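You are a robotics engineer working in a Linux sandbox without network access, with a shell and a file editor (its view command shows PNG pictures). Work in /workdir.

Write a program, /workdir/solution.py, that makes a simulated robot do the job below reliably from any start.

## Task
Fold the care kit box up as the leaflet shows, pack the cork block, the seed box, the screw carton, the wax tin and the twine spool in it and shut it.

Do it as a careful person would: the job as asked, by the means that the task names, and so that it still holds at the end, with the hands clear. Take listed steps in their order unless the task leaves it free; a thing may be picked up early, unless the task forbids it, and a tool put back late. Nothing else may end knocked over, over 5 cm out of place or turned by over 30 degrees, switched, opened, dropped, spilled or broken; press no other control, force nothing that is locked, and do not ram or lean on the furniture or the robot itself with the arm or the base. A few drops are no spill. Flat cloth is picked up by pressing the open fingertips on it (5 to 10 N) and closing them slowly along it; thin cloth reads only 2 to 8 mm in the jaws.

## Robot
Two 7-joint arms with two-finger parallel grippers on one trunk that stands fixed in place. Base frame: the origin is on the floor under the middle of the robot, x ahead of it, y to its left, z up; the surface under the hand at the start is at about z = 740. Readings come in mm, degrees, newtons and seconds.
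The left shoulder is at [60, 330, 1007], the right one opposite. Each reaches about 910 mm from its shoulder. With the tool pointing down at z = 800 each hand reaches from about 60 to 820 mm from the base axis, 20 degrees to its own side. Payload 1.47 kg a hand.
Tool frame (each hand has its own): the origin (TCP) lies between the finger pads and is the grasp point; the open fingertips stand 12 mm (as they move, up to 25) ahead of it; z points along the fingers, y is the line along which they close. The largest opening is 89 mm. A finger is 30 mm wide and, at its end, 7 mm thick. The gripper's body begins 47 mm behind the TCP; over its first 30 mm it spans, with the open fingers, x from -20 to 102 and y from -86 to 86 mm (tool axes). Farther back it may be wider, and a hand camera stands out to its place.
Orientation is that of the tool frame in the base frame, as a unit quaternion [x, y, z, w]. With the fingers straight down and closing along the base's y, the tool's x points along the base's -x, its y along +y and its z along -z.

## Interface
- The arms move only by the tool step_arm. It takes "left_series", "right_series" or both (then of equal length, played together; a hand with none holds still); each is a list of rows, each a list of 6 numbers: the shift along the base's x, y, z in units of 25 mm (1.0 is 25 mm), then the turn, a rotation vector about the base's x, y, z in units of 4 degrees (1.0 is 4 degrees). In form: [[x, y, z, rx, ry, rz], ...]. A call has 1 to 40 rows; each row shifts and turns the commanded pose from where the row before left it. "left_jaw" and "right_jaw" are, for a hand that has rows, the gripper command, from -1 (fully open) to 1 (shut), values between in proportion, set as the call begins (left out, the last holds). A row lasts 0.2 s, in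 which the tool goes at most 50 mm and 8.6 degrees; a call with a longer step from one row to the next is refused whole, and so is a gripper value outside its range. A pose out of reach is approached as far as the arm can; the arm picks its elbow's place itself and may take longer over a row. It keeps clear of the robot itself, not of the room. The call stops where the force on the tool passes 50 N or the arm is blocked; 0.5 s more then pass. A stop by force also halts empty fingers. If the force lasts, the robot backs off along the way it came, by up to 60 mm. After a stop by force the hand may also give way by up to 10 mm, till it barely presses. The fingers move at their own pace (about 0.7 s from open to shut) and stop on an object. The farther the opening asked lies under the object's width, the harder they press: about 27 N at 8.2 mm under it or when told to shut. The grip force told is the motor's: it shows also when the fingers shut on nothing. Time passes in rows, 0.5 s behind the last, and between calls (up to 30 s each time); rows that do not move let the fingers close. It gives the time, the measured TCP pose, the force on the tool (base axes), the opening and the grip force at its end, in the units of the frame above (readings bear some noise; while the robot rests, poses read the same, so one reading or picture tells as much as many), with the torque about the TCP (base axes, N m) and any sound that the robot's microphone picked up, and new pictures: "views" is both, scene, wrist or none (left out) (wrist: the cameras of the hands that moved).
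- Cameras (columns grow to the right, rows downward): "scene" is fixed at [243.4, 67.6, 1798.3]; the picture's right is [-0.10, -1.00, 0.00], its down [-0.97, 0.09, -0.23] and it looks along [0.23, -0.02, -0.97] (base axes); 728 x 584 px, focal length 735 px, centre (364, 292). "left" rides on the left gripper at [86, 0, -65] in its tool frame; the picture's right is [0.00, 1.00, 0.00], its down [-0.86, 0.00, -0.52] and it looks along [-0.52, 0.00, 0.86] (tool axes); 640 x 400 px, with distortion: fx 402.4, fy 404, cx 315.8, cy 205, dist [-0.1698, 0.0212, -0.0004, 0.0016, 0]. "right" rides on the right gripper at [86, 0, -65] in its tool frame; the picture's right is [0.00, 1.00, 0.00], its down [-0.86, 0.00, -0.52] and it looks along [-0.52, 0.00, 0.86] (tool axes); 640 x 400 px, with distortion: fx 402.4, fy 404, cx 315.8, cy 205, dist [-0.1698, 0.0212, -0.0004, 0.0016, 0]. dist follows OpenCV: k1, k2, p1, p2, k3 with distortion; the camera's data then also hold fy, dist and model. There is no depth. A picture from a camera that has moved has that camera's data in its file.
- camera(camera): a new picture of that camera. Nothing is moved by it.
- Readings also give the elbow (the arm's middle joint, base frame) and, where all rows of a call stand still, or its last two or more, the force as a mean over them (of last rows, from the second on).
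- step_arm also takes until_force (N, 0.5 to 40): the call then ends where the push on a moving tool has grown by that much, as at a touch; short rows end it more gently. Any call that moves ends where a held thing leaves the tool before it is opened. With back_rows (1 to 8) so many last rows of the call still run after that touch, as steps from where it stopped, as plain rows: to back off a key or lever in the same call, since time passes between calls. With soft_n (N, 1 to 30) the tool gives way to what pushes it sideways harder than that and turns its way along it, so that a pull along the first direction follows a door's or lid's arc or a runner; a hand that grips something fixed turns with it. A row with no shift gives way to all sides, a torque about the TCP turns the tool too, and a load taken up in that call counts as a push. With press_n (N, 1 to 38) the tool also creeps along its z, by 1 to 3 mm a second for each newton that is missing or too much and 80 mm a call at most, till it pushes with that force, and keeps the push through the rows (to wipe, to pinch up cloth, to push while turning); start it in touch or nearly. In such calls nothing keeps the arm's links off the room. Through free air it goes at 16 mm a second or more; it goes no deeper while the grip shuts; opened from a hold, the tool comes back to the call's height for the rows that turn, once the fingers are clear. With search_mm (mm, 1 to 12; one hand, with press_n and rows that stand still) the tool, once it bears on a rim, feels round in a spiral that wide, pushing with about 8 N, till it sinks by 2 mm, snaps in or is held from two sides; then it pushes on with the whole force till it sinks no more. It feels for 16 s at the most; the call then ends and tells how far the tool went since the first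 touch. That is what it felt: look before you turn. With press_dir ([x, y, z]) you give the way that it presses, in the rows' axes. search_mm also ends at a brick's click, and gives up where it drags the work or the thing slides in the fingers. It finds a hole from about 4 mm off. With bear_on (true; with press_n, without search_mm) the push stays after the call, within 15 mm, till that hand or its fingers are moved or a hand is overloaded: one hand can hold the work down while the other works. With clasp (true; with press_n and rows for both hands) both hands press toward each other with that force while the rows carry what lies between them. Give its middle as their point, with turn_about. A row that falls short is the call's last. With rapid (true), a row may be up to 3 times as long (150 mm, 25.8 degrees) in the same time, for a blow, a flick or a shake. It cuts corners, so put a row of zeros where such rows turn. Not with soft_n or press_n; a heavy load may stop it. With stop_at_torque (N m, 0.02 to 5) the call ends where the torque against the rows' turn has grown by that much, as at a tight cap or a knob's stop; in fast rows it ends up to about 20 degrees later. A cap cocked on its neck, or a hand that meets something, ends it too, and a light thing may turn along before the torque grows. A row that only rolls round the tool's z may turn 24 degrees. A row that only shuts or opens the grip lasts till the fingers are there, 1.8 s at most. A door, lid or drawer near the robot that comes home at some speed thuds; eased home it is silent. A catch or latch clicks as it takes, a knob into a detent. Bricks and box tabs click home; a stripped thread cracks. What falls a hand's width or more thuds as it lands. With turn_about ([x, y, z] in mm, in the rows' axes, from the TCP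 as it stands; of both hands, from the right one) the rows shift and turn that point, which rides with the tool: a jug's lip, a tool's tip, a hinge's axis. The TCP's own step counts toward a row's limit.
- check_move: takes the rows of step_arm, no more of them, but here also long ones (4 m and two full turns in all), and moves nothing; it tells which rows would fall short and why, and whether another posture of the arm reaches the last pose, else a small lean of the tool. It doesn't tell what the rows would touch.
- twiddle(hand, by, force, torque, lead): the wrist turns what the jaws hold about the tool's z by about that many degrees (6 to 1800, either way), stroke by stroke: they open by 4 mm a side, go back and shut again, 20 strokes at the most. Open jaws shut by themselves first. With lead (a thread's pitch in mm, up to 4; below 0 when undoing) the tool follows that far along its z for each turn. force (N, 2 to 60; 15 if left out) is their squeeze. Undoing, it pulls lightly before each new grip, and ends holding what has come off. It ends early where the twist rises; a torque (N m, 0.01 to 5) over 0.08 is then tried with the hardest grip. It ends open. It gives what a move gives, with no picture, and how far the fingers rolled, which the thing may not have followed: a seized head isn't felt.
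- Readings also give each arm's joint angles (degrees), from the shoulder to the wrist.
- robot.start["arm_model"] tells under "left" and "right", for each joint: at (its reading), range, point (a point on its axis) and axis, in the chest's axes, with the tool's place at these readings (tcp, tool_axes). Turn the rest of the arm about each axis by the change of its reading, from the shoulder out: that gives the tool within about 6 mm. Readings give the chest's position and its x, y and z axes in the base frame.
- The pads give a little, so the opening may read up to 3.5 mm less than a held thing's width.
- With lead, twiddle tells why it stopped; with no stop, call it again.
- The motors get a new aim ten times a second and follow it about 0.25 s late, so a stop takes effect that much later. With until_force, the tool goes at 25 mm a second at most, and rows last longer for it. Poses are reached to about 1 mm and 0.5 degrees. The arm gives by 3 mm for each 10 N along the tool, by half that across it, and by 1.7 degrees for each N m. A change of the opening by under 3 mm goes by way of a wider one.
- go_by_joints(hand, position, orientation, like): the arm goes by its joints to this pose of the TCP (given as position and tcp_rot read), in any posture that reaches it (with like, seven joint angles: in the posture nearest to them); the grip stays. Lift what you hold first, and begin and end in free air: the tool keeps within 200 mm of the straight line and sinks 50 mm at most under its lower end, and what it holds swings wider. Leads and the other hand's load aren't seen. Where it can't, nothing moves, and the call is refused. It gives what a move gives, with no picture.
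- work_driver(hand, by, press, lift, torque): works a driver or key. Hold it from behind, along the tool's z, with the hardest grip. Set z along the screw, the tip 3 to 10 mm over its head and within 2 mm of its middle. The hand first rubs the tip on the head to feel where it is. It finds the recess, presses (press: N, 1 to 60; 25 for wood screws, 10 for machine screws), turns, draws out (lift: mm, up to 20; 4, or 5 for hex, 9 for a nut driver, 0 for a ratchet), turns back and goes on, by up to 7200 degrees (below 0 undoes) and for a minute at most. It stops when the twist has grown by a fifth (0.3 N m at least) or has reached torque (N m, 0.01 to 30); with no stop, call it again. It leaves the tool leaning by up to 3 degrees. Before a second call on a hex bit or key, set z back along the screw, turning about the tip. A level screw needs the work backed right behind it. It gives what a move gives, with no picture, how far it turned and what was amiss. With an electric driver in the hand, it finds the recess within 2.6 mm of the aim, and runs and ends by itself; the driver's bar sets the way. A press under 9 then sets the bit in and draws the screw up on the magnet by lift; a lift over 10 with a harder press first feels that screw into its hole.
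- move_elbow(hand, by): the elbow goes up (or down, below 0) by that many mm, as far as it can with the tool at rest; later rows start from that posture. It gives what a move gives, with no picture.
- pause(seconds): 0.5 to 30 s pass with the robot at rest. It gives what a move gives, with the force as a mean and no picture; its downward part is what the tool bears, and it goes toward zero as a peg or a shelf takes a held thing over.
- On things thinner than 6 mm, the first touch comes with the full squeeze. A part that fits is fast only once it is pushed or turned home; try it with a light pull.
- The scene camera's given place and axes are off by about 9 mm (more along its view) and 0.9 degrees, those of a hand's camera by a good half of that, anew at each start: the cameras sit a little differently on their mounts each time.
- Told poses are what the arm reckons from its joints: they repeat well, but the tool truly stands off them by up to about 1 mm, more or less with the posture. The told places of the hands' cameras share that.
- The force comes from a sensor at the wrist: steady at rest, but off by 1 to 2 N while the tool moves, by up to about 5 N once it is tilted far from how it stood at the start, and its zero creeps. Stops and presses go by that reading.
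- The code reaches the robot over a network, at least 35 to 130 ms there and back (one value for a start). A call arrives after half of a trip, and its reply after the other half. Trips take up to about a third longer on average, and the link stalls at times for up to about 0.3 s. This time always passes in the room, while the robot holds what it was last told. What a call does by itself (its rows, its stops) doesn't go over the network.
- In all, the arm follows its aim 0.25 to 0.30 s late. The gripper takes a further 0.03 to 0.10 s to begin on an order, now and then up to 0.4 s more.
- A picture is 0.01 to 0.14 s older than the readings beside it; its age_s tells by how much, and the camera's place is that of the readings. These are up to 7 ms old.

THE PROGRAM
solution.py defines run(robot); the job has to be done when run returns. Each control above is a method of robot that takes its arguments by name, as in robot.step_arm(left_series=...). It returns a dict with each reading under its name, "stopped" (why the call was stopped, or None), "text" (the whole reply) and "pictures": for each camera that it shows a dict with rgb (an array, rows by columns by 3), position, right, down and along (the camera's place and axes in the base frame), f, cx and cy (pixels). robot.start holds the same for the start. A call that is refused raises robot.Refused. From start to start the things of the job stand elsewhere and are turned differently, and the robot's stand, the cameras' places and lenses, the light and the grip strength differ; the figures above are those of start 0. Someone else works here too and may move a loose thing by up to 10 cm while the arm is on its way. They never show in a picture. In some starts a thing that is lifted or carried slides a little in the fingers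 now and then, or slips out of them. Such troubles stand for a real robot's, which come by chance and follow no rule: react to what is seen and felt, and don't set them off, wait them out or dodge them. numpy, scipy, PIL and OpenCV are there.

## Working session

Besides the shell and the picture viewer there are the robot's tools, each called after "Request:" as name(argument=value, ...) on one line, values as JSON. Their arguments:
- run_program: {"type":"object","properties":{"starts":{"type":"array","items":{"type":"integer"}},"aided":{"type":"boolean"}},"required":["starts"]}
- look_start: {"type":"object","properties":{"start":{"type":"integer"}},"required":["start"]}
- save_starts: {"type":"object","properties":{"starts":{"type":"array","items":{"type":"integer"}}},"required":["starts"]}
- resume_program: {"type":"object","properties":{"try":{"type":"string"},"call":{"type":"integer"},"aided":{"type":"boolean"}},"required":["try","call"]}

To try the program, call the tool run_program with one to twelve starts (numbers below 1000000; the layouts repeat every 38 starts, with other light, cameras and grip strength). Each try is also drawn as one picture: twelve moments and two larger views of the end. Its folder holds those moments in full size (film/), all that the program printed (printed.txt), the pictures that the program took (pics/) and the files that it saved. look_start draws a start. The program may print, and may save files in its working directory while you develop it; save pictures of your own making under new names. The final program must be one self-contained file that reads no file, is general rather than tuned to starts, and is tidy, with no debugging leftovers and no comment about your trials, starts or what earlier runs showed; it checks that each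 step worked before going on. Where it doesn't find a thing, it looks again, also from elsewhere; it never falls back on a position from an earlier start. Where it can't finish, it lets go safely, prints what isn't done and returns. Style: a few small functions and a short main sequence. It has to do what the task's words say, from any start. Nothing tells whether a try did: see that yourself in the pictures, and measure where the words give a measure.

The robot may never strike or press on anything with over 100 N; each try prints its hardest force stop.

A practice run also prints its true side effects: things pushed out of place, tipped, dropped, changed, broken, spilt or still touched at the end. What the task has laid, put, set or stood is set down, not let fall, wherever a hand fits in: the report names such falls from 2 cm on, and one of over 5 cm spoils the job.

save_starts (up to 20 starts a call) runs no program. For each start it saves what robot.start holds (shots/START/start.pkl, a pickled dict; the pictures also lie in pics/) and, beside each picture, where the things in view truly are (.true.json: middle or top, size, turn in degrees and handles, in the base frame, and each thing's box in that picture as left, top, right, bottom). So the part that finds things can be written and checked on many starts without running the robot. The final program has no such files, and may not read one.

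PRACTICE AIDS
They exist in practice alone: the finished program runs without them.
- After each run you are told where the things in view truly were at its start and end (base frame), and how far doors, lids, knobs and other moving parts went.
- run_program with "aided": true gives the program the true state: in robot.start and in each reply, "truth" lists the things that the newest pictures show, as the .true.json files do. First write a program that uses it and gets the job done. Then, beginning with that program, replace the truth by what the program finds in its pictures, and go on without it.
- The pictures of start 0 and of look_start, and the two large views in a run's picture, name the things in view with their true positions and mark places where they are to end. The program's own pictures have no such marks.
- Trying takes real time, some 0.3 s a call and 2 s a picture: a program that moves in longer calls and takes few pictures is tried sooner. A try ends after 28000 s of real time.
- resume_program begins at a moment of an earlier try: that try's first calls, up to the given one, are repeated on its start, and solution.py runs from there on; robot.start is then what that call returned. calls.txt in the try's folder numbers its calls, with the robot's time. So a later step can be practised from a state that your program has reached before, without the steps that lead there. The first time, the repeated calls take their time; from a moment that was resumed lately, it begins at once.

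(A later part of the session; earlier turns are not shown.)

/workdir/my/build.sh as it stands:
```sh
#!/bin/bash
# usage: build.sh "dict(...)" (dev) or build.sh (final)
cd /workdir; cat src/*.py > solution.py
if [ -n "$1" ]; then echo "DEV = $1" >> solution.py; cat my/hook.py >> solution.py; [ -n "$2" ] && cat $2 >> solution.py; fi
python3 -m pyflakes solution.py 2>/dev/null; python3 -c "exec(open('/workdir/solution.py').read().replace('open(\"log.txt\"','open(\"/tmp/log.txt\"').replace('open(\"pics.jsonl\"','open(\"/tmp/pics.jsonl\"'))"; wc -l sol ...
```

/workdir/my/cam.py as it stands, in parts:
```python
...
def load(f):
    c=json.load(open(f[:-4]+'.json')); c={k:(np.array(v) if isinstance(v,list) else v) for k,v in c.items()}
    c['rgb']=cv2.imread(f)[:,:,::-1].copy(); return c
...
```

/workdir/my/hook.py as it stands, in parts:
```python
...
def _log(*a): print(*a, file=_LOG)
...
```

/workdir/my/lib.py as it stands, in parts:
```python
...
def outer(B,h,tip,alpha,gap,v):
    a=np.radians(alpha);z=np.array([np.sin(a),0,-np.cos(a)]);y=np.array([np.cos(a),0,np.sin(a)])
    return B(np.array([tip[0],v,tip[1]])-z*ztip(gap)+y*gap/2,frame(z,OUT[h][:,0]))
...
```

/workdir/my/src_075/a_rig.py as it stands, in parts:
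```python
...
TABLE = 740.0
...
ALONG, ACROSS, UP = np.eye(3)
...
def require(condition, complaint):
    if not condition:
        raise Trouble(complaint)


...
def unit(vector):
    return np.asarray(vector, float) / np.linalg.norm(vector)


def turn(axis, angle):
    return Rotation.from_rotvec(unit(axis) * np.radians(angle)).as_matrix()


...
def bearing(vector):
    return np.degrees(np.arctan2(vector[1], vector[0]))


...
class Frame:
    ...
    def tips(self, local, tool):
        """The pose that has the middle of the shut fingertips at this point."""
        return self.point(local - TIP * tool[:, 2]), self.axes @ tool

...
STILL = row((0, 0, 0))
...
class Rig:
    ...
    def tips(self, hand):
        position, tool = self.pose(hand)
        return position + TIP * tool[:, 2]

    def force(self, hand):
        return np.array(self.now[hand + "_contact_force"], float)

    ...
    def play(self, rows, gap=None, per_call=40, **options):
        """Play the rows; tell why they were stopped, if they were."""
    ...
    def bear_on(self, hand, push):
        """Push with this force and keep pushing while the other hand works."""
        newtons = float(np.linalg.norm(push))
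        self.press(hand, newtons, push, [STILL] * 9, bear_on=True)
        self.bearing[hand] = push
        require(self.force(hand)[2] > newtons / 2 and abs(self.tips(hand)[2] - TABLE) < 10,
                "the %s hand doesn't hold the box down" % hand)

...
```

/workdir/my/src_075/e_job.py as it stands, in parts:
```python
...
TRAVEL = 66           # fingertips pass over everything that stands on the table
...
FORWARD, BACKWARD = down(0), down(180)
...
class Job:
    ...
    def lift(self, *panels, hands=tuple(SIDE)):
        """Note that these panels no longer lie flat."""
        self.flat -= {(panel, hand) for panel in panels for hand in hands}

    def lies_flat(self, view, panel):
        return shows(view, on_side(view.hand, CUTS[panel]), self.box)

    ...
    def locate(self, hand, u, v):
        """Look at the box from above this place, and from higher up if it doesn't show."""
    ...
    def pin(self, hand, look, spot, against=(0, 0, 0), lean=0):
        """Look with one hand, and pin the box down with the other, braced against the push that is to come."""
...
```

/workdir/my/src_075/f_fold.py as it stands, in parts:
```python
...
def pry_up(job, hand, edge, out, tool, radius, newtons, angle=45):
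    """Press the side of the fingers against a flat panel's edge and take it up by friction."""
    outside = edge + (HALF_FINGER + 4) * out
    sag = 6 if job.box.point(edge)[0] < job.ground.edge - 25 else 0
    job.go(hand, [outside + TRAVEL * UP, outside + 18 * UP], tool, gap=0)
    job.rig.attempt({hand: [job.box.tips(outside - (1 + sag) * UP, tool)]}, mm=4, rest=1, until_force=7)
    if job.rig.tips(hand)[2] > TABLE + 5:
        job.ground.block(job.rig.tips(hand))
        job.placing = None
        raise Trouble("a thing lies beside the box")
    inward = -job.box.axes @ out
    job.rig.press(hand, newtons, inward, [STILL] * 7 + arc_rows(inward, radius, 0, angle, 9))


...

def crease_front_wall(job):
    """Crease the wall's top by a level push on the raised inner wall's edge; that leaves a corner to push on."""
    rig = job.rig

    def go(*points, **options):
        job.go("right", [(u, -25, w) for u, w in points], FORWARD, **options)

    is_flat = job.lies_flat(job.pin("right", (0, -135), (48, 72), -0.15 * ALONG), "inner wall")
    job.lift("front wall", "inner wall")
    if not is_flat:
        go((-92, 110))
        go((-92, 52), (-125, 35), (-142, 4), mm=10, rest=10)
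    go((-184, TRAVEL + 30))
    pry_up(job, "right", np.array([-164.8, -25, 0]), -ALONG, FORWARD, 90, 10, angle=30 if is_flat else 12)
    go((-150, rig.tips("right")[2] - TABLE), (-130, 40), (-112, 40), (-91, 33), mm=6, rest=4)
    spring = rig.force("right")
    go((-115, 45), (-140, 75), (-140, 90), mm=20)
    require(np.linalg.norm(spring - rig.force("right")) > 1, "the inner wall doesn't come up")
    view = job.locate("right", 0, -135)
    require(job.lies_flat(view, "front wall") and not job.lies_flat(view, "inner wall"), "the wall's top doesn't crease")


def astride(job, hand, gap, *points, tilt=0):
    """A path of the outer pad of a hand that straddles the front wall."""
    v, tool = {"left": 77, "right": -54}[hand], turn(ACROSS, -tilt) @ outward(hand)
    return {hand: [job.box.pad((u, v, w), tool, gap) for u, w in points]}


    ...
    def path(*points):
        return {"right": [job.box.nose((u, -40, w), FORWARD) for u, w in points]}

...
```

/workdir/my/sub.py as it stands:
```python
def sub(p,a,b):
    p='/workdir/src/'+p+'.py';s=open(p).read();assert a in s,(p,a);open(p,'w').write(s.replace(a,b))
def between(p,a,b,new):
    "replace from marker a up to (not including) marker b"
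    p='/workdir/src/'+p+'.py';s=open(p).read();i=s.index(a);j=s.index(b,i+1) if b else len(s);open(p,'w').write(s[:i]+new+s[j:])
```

Request:
run_program(starts=[62], aided=true)

```text
start 62: the program ran to its end; ended at 126 s after 61 calls; force stops 0; side effects: none; picture: runs/076_start62/film.png
truly, at the start (base frame, mm): care kit box middle [581.0, -248.0, 741.0], turned -78.0 degrees; cork block middle [561.0, 90.0, 763.0], turned 9.0 degrees; care kit box inside top [582.0, -248.0, 743.0], turned -78.0 degrees; seed box middle [504.0, 175.0, 762.0], turned 10.0 degrees; screw carton middle [599.0, 183.0, 765.0], turned 1.0 degrees; wax tin middle [522.0, -4.0, 763.0], turned 6.0 degrees; twine spool middle [618.0, 6.0, 767.0], turned 6.0 degrees; care kit box front wall middle [487.0, -268.0, 741.0], turned to -0.0 degrees (shut 90.0, open 0.0); care kit box wall top middle [463.0, -273.0, 741.0], turned to -0.0 degrees (shut 90.0, open 0.0); care kit box inner wall middle [439.0, -278.0, 741.0], turned to -0.0 degrees (shut 90.0, open 0.0); care kit box right side middle [606.0, -369.0, 741.0], turned to 0.0 degrees (shut 90.0, open 0.0); care kit box right front ear middle [510.0, -389.0, 741.0], turned to -0.0 degrees (shut 90.0, open 0.0); care kit box back wall middle [674.0, -229.0, 741.0], turned to -0.0 degrees (shut 90.0, open 0.0); care kit box left side middle [555.0, -128.0, 741.0], turned to 0.0 degrees (shut 90.0, open 0.0); care kit box left front ear middle [460.0, -148.0, 741.0], turned to -0.0 degrees (shut 90.0, open 0.0); care kit box right back ear middle [699.0, -349.0, 741.0], turned to 0.0 degrees (shut 90.0, open 0.0)
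truly, at the end (base frame, mm): care kit box middle [578.0, -247.0, 741.0], turned -78.0 degrees; cork block middle [561.0, 90.0, 763.0], turned 9.0 degrees; care kit box inside top [580.0, -246.0, 743.0], turned -78.0 degrees; seed box middle [504.0, 175.0, 762.0], turned 10.0 degrees; screw carton middle [599.0, 183.0, 765.0], turned 1.0 degrees; wax tin middle [522.0, -4.0, 763.0], turned 6.0 degrees; twine spool middle [618.0, 6.0, 767.0], turned 6.0 degrees; care kit box right front ear middle [508.0, -387.0, 742.0], turned to 0.0 degrees (shut 90.0, open 0.0); care kit box right side middle [604.0, -367.0, 742.0], turned to 0.0 degrees (shut 90.0, open 0.0); care kit box front wall middle [485.0, -266.0, 742.0], turned to 0.0 degrees (shut 90.0, open 0.0); care kit box wall top middle [460.0, -272.0, 742.0], turned to -0.0 degrees (shut 90.0, open 0.0); care kit box left side middle [553.0, -126.0, 742.0], turned to 0.2 degrees (shut 90.0, open 0.0); care kit box inner wall middle [437.0, -277.0, 742.0], turned to -0.0 degrees (shut 90.0, open 0.0); care kit box right back ear middle [697.0, -347.0, 742.0], turned to 0.1 degrees (shut 90.0, open 0.0); care kit box left back ear middle [646.0, -107.0, 742.0], turned to 0.2 degrees (shut 90.0, open 0.0); care kit box back wall middle [672.0, -227.0, 741.0], turned to -0.0 degrees (shut 90.0, open 0.0)
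truly, parts that move: care kit box front wall turns from 90 (shut) to 0 (open) degrees: -0 at the start, -0 to -0 on the way, 0 at the end; care kit box wall top turns from 90 (shut) to 0 (open) degrees: -0 at the start, -0 to -0 on the way, -0 at the end; care kit box inner wall turns from 90 (shut) to 0 (open) degrees: -0 at the start, -0 to -0 on the way, -0 at the end; care kit box right side turns from 90 (shut) to 0 (open) degrees: 0 at the start, 0 to 0 on the way, 0 at the end; care kit box right front ear turns from 90 (shut) to 0 (open) degrees: -0 at the start, -0 to -0 on the way, 0 at the end; care kit box back wall turns from 90 (shut) to 0 (open) degrees: -0 at the start, -0 to 0.2 on the way, -0 at the end; care kit box left side turns from 90 (shut) to 0 (open) degrees: 0 at the start, 0 to 0.2 on the way, 0.2 at the end; care kit box left front ear turns from 90 (shut) to 0 (open) degrees: -0 at the start, -0 to -0 on the way, 0 at the end
700 (180, 48) ok 2.4 [-2.6  3.3 36.6] [ 56.5  63.5 -23.5  56.4  25.   56.8 123.9] [ 58.1  61.8 -23.9  61.5  25.2  51.9 123.3] [ 227.1  103.  1102.9]
700 (135, 47) ok 2.5 [-2.1  2.1 37. ] [ 57.7  63.4 -21.7  54.   21.3  65.9 128.4] [ 59.2  61.3 -22.   59.7  21.4  60.8 127.7] [ 221.2   99.1 1104.9]
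700 (180, 48) ok 2.4 [-2.1  1.2 35.4] [ 54.8  62.9 -19.9  56.5  21.   56.2 125.8] [ 56.3  61.2 -20.4  61.5  21.   51.3 125.3] [ 231.   107.1 1104.9]
690 (180, 48) ok 2.5 [-3.   2.8 36.5] [ 54.6  61.  -18.4  60.4  20.1  52.4 125.2] [ 55.8  59.3 -18.7  65.2  20.4  47.5 124.7] [ 230.   110.2 1114. ]
690 (135, 47) ok 2.5 [-3.8  3.8 38.2] [ 57.3  58.8 -17.7  62.6  17.7  58.4 129.3] [ 58.3  57.6 -18.1  66.2  17.6  54.6 129.1] [ 218.   105.2 1121.9]
690 (180, 48) BLOCKED 2.9 [-0.5 -0.1  2.3] [ 53.5  60.4 -16.2  60.9  17.9  51.6 126.2] [ 54.8  58.4 -16.5  66.3  18.   46.2 125.6] [ 231.   112.9 1118. ]
675 (180, 48) ok 2.5 [-3.2  2.3 36.5] [ 54.4  56.5 -15.5  69.5  18.   42.9 125.1] [ 55.3  55.3 -15.6  73.6  18.4  38.  124.6] [ 224.9  116.  1132. ]
675 (135, 47) ok 2.5 [-4.8  4.3 37.6] [ 56.7  55.4 -15.3  69.   16.1  51.7 128.9] [ 57.7  54.4 -15.8  72.5  16.   47.9 128.9] [ 214.8  111.  1137.1]
675 (180, 48) BLOCKED 2.9 [-3.6  2.3  7.7] [ 54.   56.4 -14.5  69.7  16.9  42.5 125.8] [ 54.9  55.  -14.8  73.8  17.2  37.6 125.5] [ 225.9  117.  1133. ]
700 (180, 48) ok 2.4 [-3.2  2.6 36.3] [ 51.8  63.1 -14.6  54.7  15.5  56.9 128.4] [ 53.1  61.  -15.   60.5  15.6  51.5 127.9] [ 239.9  114.  1105.2]
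700 (135, 47) ok 2.4 [-2.6  2.6 36.8] [ 54.1  62.4 -14.1  54.4  13.6  65.  131.7] [ 55.1  60.2 -14.4  59.8  13.7  60.1 131.3] [ 231.1  107.9 1109.2]
700 (180, 48) ok 2.5 [-3.8  3.1 36. ] [ 51.4  62.  -13.3  56.8  14.4  55.2 128.4] [ 52.4  60.1 -13.7  61.9  14.4  50.2 128.1] [ 240.   115.9 1108.9]
```

```bash
cd /workdir; python3 - <<'E'
import sys; sys.path.insert(0,'my')
from sub import *
between('a_rig','    def bear_on(','    def ease_off','''    def bear_on(self, hand, push):
        """Push with this force, or less if that stops the arm, and keep pushing while the other hand works."""
        for push in np.outer((1, 0.88, 0.76), push):
            newtons = float(np.linalg.norm(push))
            stopped = self.play({hand: [STILL] * 9}, press_n=newtons, press_dir=unit(push).tolist(), bear_on=True)
            if not stopped:
                break
        require(not stopped, stopped)
        self.bearing[hand] = push
        require(self.force(hand)[2] > newtons / 2 and abs(self.tips(hand)[2] - TABLE) < 10,
                "the %s hand doesn't hold the box down" % hand)

''')
E
for s in 46 53 47; do echo "### $s"; sed -n '/==== step 6/,/==== step 7/p' runs/075_start$s/log.txt | grep -vE "let_go|ease_off|recognise|locate<confirm<pin R| pin<crease_front_wall L|bear_on" | sed -E 's/ (lbe|ls|lfe|rs|rbe|rfe)=[0-9]+//g; s/crease_front_wall/cfw/g; s/ g0.0//' | cut -c1-130 | head -52; done
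```

```text
### 46
==== step 6 creasing the front wall after call 114 t 204.1 11:53:23
118 look<locate<confirm PIC right box 484.0 -235.0 0.0
122 look<locate<confirm PIC right box 484.0 -235.0 0.0
   shows True 17/17
123 t218 cfw R [-183.7  -23.7   96.3] F[-0.1  0.1 -0.2]
DROPPED crease crease steep -> 
124 t220 pry_up<pry_up<cfw R [-183.8  -26.    17.6] F[-0.1  0.4 -0.2]
125 t222 pry_up<pry_up<cfw R [-183.1  -24.4   -6.5] F[-0.4  0.  -0.1]
126 t226 press<pry_up<pry_up R [-161.3  -24.2   52.7] F[-0.2 -0.1 -0.3]
127 t230 cfw R [-91.3 -26.1  33.1] F[-0.2  0.1  0. ]
128 t232 cfw R [-139.2  -24.7   89.5] F[-0.2  0.2 -0.5]
TROUBLE Trouble("the inner wall doesn't come up") cfw
134 look<locate<confirm PIC right box 484.0 -235.0 0.0 fw=5
138 look<locate<confirm PIC right box 484.0 -235.0 0.0 fw=5
   shows False 4/17
139 t252 cfw R [-92.3 -24.7 109.5] F[-0.5 -0.1  0. ]
140 t258 cfw R [-141.3  -24.9    4.4] F[-0.6  0.1  0.5]
141 t259 cfw R [-183.6  -24.5   95.2] F[-0.2  0.1 -0.5]
142 t260 pry_up<pry_up<cfw R [-184.3  -25.2   18. ] F[-0.4  0.4  0.1]
143 t262 pry_up<pry_up<cfw R [-184.5  -25.3   -7.1] F[-0.4  0.4  0.2]
144 t266 press<pry_up<pry_up R [-176.3  -26.7   10.2] F[-7.6 -3.4  1. ]
145 t272 cfw R [-87.4 -23.9  35.1] F[-4.1 -0.1  1.5]
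146 t273 cfw R [-139.   -25.4   90.2] F[ 0.   0.1 -0.3]
147 t276 locate<cfw R [  -0.2 -134.9  144.6] F[-0.4  0.   0. ]
148 look<locate<cfw PIC right box 497.0 -233.0 4.0 fw=36 wt=9
   shows False 1/5
TROUBLE Trouble("the wall's top doesn't crease") cfw
154 look<locate<confirm PIC right box 491.0 -237.0 4.0 fw=35 wt=9
158 look<locate<confirm PIC right box 491.0 -237.0 4.0 fw=35 wt=9
   shows False 1/17
159 t295 cfw R [-91.5 -24.5 109.6] F[-0.2  0.1  0. ]
160 t301 cfw R [-142.   -25.2    4.1] F[-0.4  0.3  0.8]
161 t302 cfw R [-184.4  -25.8   95.6] F[-0.2 -0.2  0.3]
162 t304 pry_up<pry_up<cfw R [-184.1  -24.2   18.2] F[-0.3  0.3 -0.1]
163 t306 pry_up<pry_up<cfw R [-183.7  -25.3   -7.5] F[ 0.   0.1 -0.1]
164 t310 press<pry_up<pry_up R [-166.7  -25.6   11.7] F[-6.4 -1.1  2.8]
165 t314 cfw R [-89.8 -25.1  33. ] F[-5.7  1.   2.3]
166 t316 cfw R [-138.4  -25.2   89.9] F[0.  0.5 0. ]
167 t319 locate<cfw R [   0.2 -134.8  146.2] F[0.1 0.5 0.1]
168 look<locate<cfw PIC right box 491.0 -238.0 5.0 fw=45 wt=9
   shows False 1/5
TROUBLE Trouble("the wall's top doesn't crease") cfw
174 look<locate<confirm PIC right box 491.0 -238.0 5.0 fw=45 wt=9
178 look<locate<confirm PIC right box 491.0 -238.0 5.0 fw=45 wt=9
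   shows False 3/17
179 t339 cfw R [-92.2 -24.5 109.8] F[0.1 0.1 0.6]
180 t344 cfw R [-141.5  -25.8    4.5] F[ 0.2 -0.   1. ]
181 t346 cfw R [-184.8  -25.5   95.5] F[-0.6  0.1  0.1]
182 t347 pry_up<pry_up<cfw R [-183.3  -24.2   18.9] F[-0.1  0.6 -0.1]
183 t349 pry_up<pry_up<cfw R [-183.8  -25.3   -7.6] F[-0.3  0.3  0.1]
184 t353 press<pry_up<pry_up R [-161.7  -25.3   11.1] F[-1.7  0.6  0.6]
185 t358 cfw R [-92.3 -25.7  32.8] F[-3.   0.6  0.7]
### 53
==== step 6 creasing the front wall after call 116 t 205.3 11:54:11
120 look<locate<confirm PIC right box 495.0 -139.0 -2.0
124 look<locate<confirm PIC right box 495.0 -139.0 -2.0
   shows True 17/17
125 t219 cfw R [-183.8  -26.    96.4] F[ 0.1 -0.2  0.3]
DROPPED crease crease steep -> 
126 t220 pry_up<pry_up<cfw R [-183.8  -24.3   18.5] F[0.1 0.2 0.4]
127 t222 pry_up<pry_up<cfw R [-184.1  -25.1   -7. ] F[0.1 0.  0.5]
128 t226 press<pry_up<pry_up R [-158.6  -25.6   53.2] F[0.1 0.3 0.1]
129 t230 cfw R [-91.7 -25.   32.7] F[-0.1 -0.1  0.2]
130 t233 cfw R [-139.4  -24.7   89.6] F[ 0.  -0.1  0.2]
TROUBLE Trouble("the inner wall doesn't come up") cfw
136 look<locate<confirm PIC right box 495.0 -139.0 -1.0 fw=4
140 look<locate<confirm PIC right box 495.0 -139.0 -1.0 fw=4
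   shows False 5/17
141 t252 cfw R [-91.7 -24.7 108.4] F[0.4 0.  0.1]
142 t257 cfw R [-141.8  -26.     4.8] F[ 0.1 -0.2  0.3]
143 t258 cfw R [-183.7  -25.6   95.4] F[ 0.5 -0.2  0. ]
144 t260 pry_up<pry_up<cfw R [-184.   -24.8   18.3] F[ 0.4 -0.1  0.3]
145 t262 pry_up<pry_up<cfw R [-183.9  -24.2   -6.7] F[0.1 0.1 0.3]
146 t266 press<pry_up<pry_up R [-173.   -26.9    9.8] F[-8.1 -3.6  1.5]
147 t271 cfw R [-86.2 -22.6  34.6] F[-3.6  0.4  1.8]
148 t273 cfw R [-139.   -25.1   89.8] F[ 0.2  0.3 -0.2]
149 t276 locate<cfw R [   0.2 -134.7  146.7] F[0.4 0.1 0.4]
150 look<locate<cfw PIC right box 508.0 -138.0 3.0 fw=34
   shows False 2/5
TROUBLE Trouble("the wall's top doesn't crease") cfw
156 look<locate<confirm PIC right box 503.0 -141.0 3.0 fw=34
160 look<locate<confirm PIC right box 503.0 -141.0 3.0 fw=34
   shows False 0/17
161 t294 cfw R [-92.1 -25.2 109.8] F[ 0.1 -0.   0.2]
162 t300 cfw R [-141.4  -25.1    4.2] F[0.  0.4 1.3]
163 t301 cfw R [-184.2  -25.1   95.4] F[0.  0.5 0.4]
164 t302 pry_up<pry_up<cfw R [-183.1  -24.8   18. ] F[0.8 0.3 0.5]
165 t305 pry_up<pry_up<cfw R [-183.7  -25.1   -6.9] F[-0.1  0.1  0.4]
166 t308 press<pry_up<pry_up R [-162.4  -25.3   11.9] F[-2.7 -0.4  1.3]
167 t313 cfw R [-90.5 -24.2  33.6] F[-3.4  0.4  1.7]
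168 t315 cfw R [-139.7  -25.2   89.3] F[ 0.4 -0.1  0.1]
169 t318 locate<cfw R [   0.5 -135.6  146. ] F[ 0.1  0.1 -0.2]
170 look<locate<cfw PIC right box 504.0 -142.0 3.0 fw=42
   shows False 1/5
TROUBLE Trouble("the wall's top doesn't crease") cfw
176 look<locate<confirm PIC right box 503.0 -142.0 4.0 fw=42
180 look<locate<confirm PIC right box 503.0 -142.0 4.0 fw=42
   shows False 0/17
181 t335 cfw R [-92.9 -24.4 110.2] F[ 0.3 -0.1  0.1]
182 t340 cfw R [-141.2  -24.9    4.2] F[0.  0.6 1.5]
183 t342 cfw R [-183.5  -25.4   95.7] F[ 0.3 -0.2  0.2]
184 t343 pry_up<pry_up<cfw R [-184.9  -25.4   17.9] F[0.3 0.1 0. ]
185 t345 pry_up<pry_up<cfw R [-183.1  -24.    -7.5] F[ 0.1 -0.   0.2]
186 t349 press<pry_up<pry_up R [-159.3  -23.9   11.4] F[-0.1 -0.2 -0.4]
187 t354 cfw R [-92.2 -25.   33.3] F[-3.3  0.5  0.7]
### 47
==== step 6 creasing the front wall after call 126 t 208.5 11:54:13
130 look<locate<confirm PIC right box 494.0 -143.0 -1.0
134 look<locate<confirm PIC right box 494.0 -143.0 -1.0
   shows True 17/17
135 t222 cfw R [-184.3  -25.6   95.3] F[-0.1 -0.3 -0.3]
DROPPED crease crease slip -> 
136 t223 pry_up<pry_up<cfw R [-183.2  -24.3   18. ] F[ 0.2 -0.4  0.3]
137 t225 pry_up<pry_up<cfw R [-184.5  -25.1   -7.1] F[ 0.3 -0.1  0. ]
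138 t229 press<pry_up<pry_up R [-176.8  -25.9   12.7] F[-4.5 -0.7 -0.7]
139 t230 pry_up<cfw R [-197.9  -24.    44.3] F[ 0.2  0.  -0.3]
140 t236 cfw R [-91.2 -24.4  31.9] F[ 0.  -0.2  0. ]
141 t237 cfw R [-139.8  -25.2   90.4] F[-0.1 -0.3  0.2]
TROUBLE Trouble("the inner wall doesn't come up") cfw
147 look<locate<confirm PIC right box 493.0 -143.0 -1.0
151 look<locate<confirm PIC right box 493.0 -143.0 -1.0
   shows True 17/17
152 t256 cfw R [-183.7  -25.3   95.7] F[ 0.1 -0.1 -0.2]
153 t258 pry_up<pry_up<cfw R [-183.9  -25.1   17.9] F[-0.1 -0.4 -0.2]
154 t260 pry_up<pry_up<cfw R [-183.9  -25.3   -6.7] F[ 0.1  0.2 -0.2]
155 t264 press<pry_up<pry_up R [-166.5  -27.6   35.9] F[-5.6 -3.2  0.7]
156 t268 cfw R [-87.2 -22.4  35.8] F[-1.2  0.7  2.2]
157 t269 cfw R [-140.5  -25.5   89.2] F[ 0.6 -0.5 -0.2]
158 t273 locate<cfw R [   1.1 -135.4  145.6] F[ 0.1  0.  -0.4]
159 look<locate<cfw PIC right box 495.0 -144.0 0.0 fw=3
   shows True 5/5
   shows False 3/17
==== step 7 locking the front wall after call 159 t 272.7 11:56:23
```

```bash
cd /workdir; python3 - <<'E'
import sys; sys.path.insert(0,'my')
from sub import *
sub('f_fold','if job.rig.tips(hand)[2] > TABLE + 5:','if job.rig.tips(hand)[2] > TABLE + edge[2] + 5:')
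between('f_fold','def crease_front_wall','def astride','''def crease_front_wall(job):
    """Crease the wall's top by a level push on the raised inner wall's edge; that leaves a corner to push on.

    A wall that is already bent is pressed flat first, and then still stands a little.
    """
    rig = job.rig

    def go(*points, lean=0, **options):
        job.go("right", [(u, -25, w) for u, w in points], turn(ACROSS, lean) @ FORWARD, **options)

    bent = 0 if job.lies_flat(job.pin("right", (0, -135), (48, 72), -0.15 * ALONG), "inner wall") else 6
    job.lift("front wall", "inner wall")
    if bent:
        go((-92, 110))
        go((-92, 52), (-125, 35), (-132, 4), (-117, 1), mm=10, rest=15)
    go((-184, TRAVEL + 30))
    pry_up(job, "right", np.array([-164.8, -25, bent]), -ALONG, FORWARD, 90, 10, angle=30 - bent)
    go((-150, rig.tips("right")[2] - TABLE), (-130, 40), (-112, 40), (-91, 33), lean=2 * bent, mm=6, rest=4)
    spring = rig.force("right")
    go((-115, 45), (-140, 75), (-140, 90), mm=20)
    require(np.linalg.norm(spring - rig.force("right")) > 1, "the inner wall doesn't come up")
    view = job.locate("right", 0, -135)
    require(job.lies_flat(view, "front wall") and not job.lies_flat(view, "inner wall"), "the wall's top doesn't crease")


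''')
E
cat > my/x_crease.py <<'E'


# dev: the first creasing goes wrong
_DONE = set()
_pry = pry_up
def pry_up(job, hand, edge, out, tool, radius, newtons, angle=45):
    kind = int(abs(job.rig.robot.start["right_position"][0]) * 10) % 3
    if radius != 90 or _DONE: return _pry(job, hand, edge, out, tool, radius, newtons, angle)
    _DONE.add(1); _log("DROPPED crease crease %s -> " % ("slip", "steep", "low")[kind])
    _pry(job, hand, edge, out, tool, radius, (5, 12, 10)[kind], (42, 48, 12)[kind])
E
my/build.sh "dict(tries=4,until=7)" my/x_crease.py; python3 - <<'E'
import pickle,glob
for d in sorted(glob.glob('/workdir/shots/*'),key=lambda d:int(d.split('/')[-1]))[:64]:
    s=pickle.load(open(d+'/start.pkl','rb')); print(d.split('/')[-1],int(abs(s['right_position'][0])*10)%3,end=' | ')
E
```

```text
1644 solution.py
0 1 | 1 0 | 2 1 | 3 1 | 4 1 | 5 2 | 6 2 | 7 0 | 8 2 | 9 1 | 10 0 | 11 2 | 12 0 | 13 2 | 14 1 | 15 1 | 16 2 | 17 2 | 18 1 | 19 2 | 20 1 | 21 2 | 22 1 | 23 0 | 24 0 | 25 0 | 26 0 | 27 0 | 76 2 | 77 0 | 78 0 | 79 1 | 80 1 | 81 1 | 82 1 | 83 0 | 84 0 | 85 2 | 86 1 | 87 1 | 88 0 | 89 1 | 90 0 | 91 0 | 92 1 | 93 0 | 94 0 | 95 0 | 114 0 | 115 2 | 116 0 | 117 2 | 118 0 | 119 1 | 120 1 | 121 0 | 122 0 | 123 1 | 124 2 | 125 1 | 126 1 | 127 0 | 128 0 | 129 1 | 
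```

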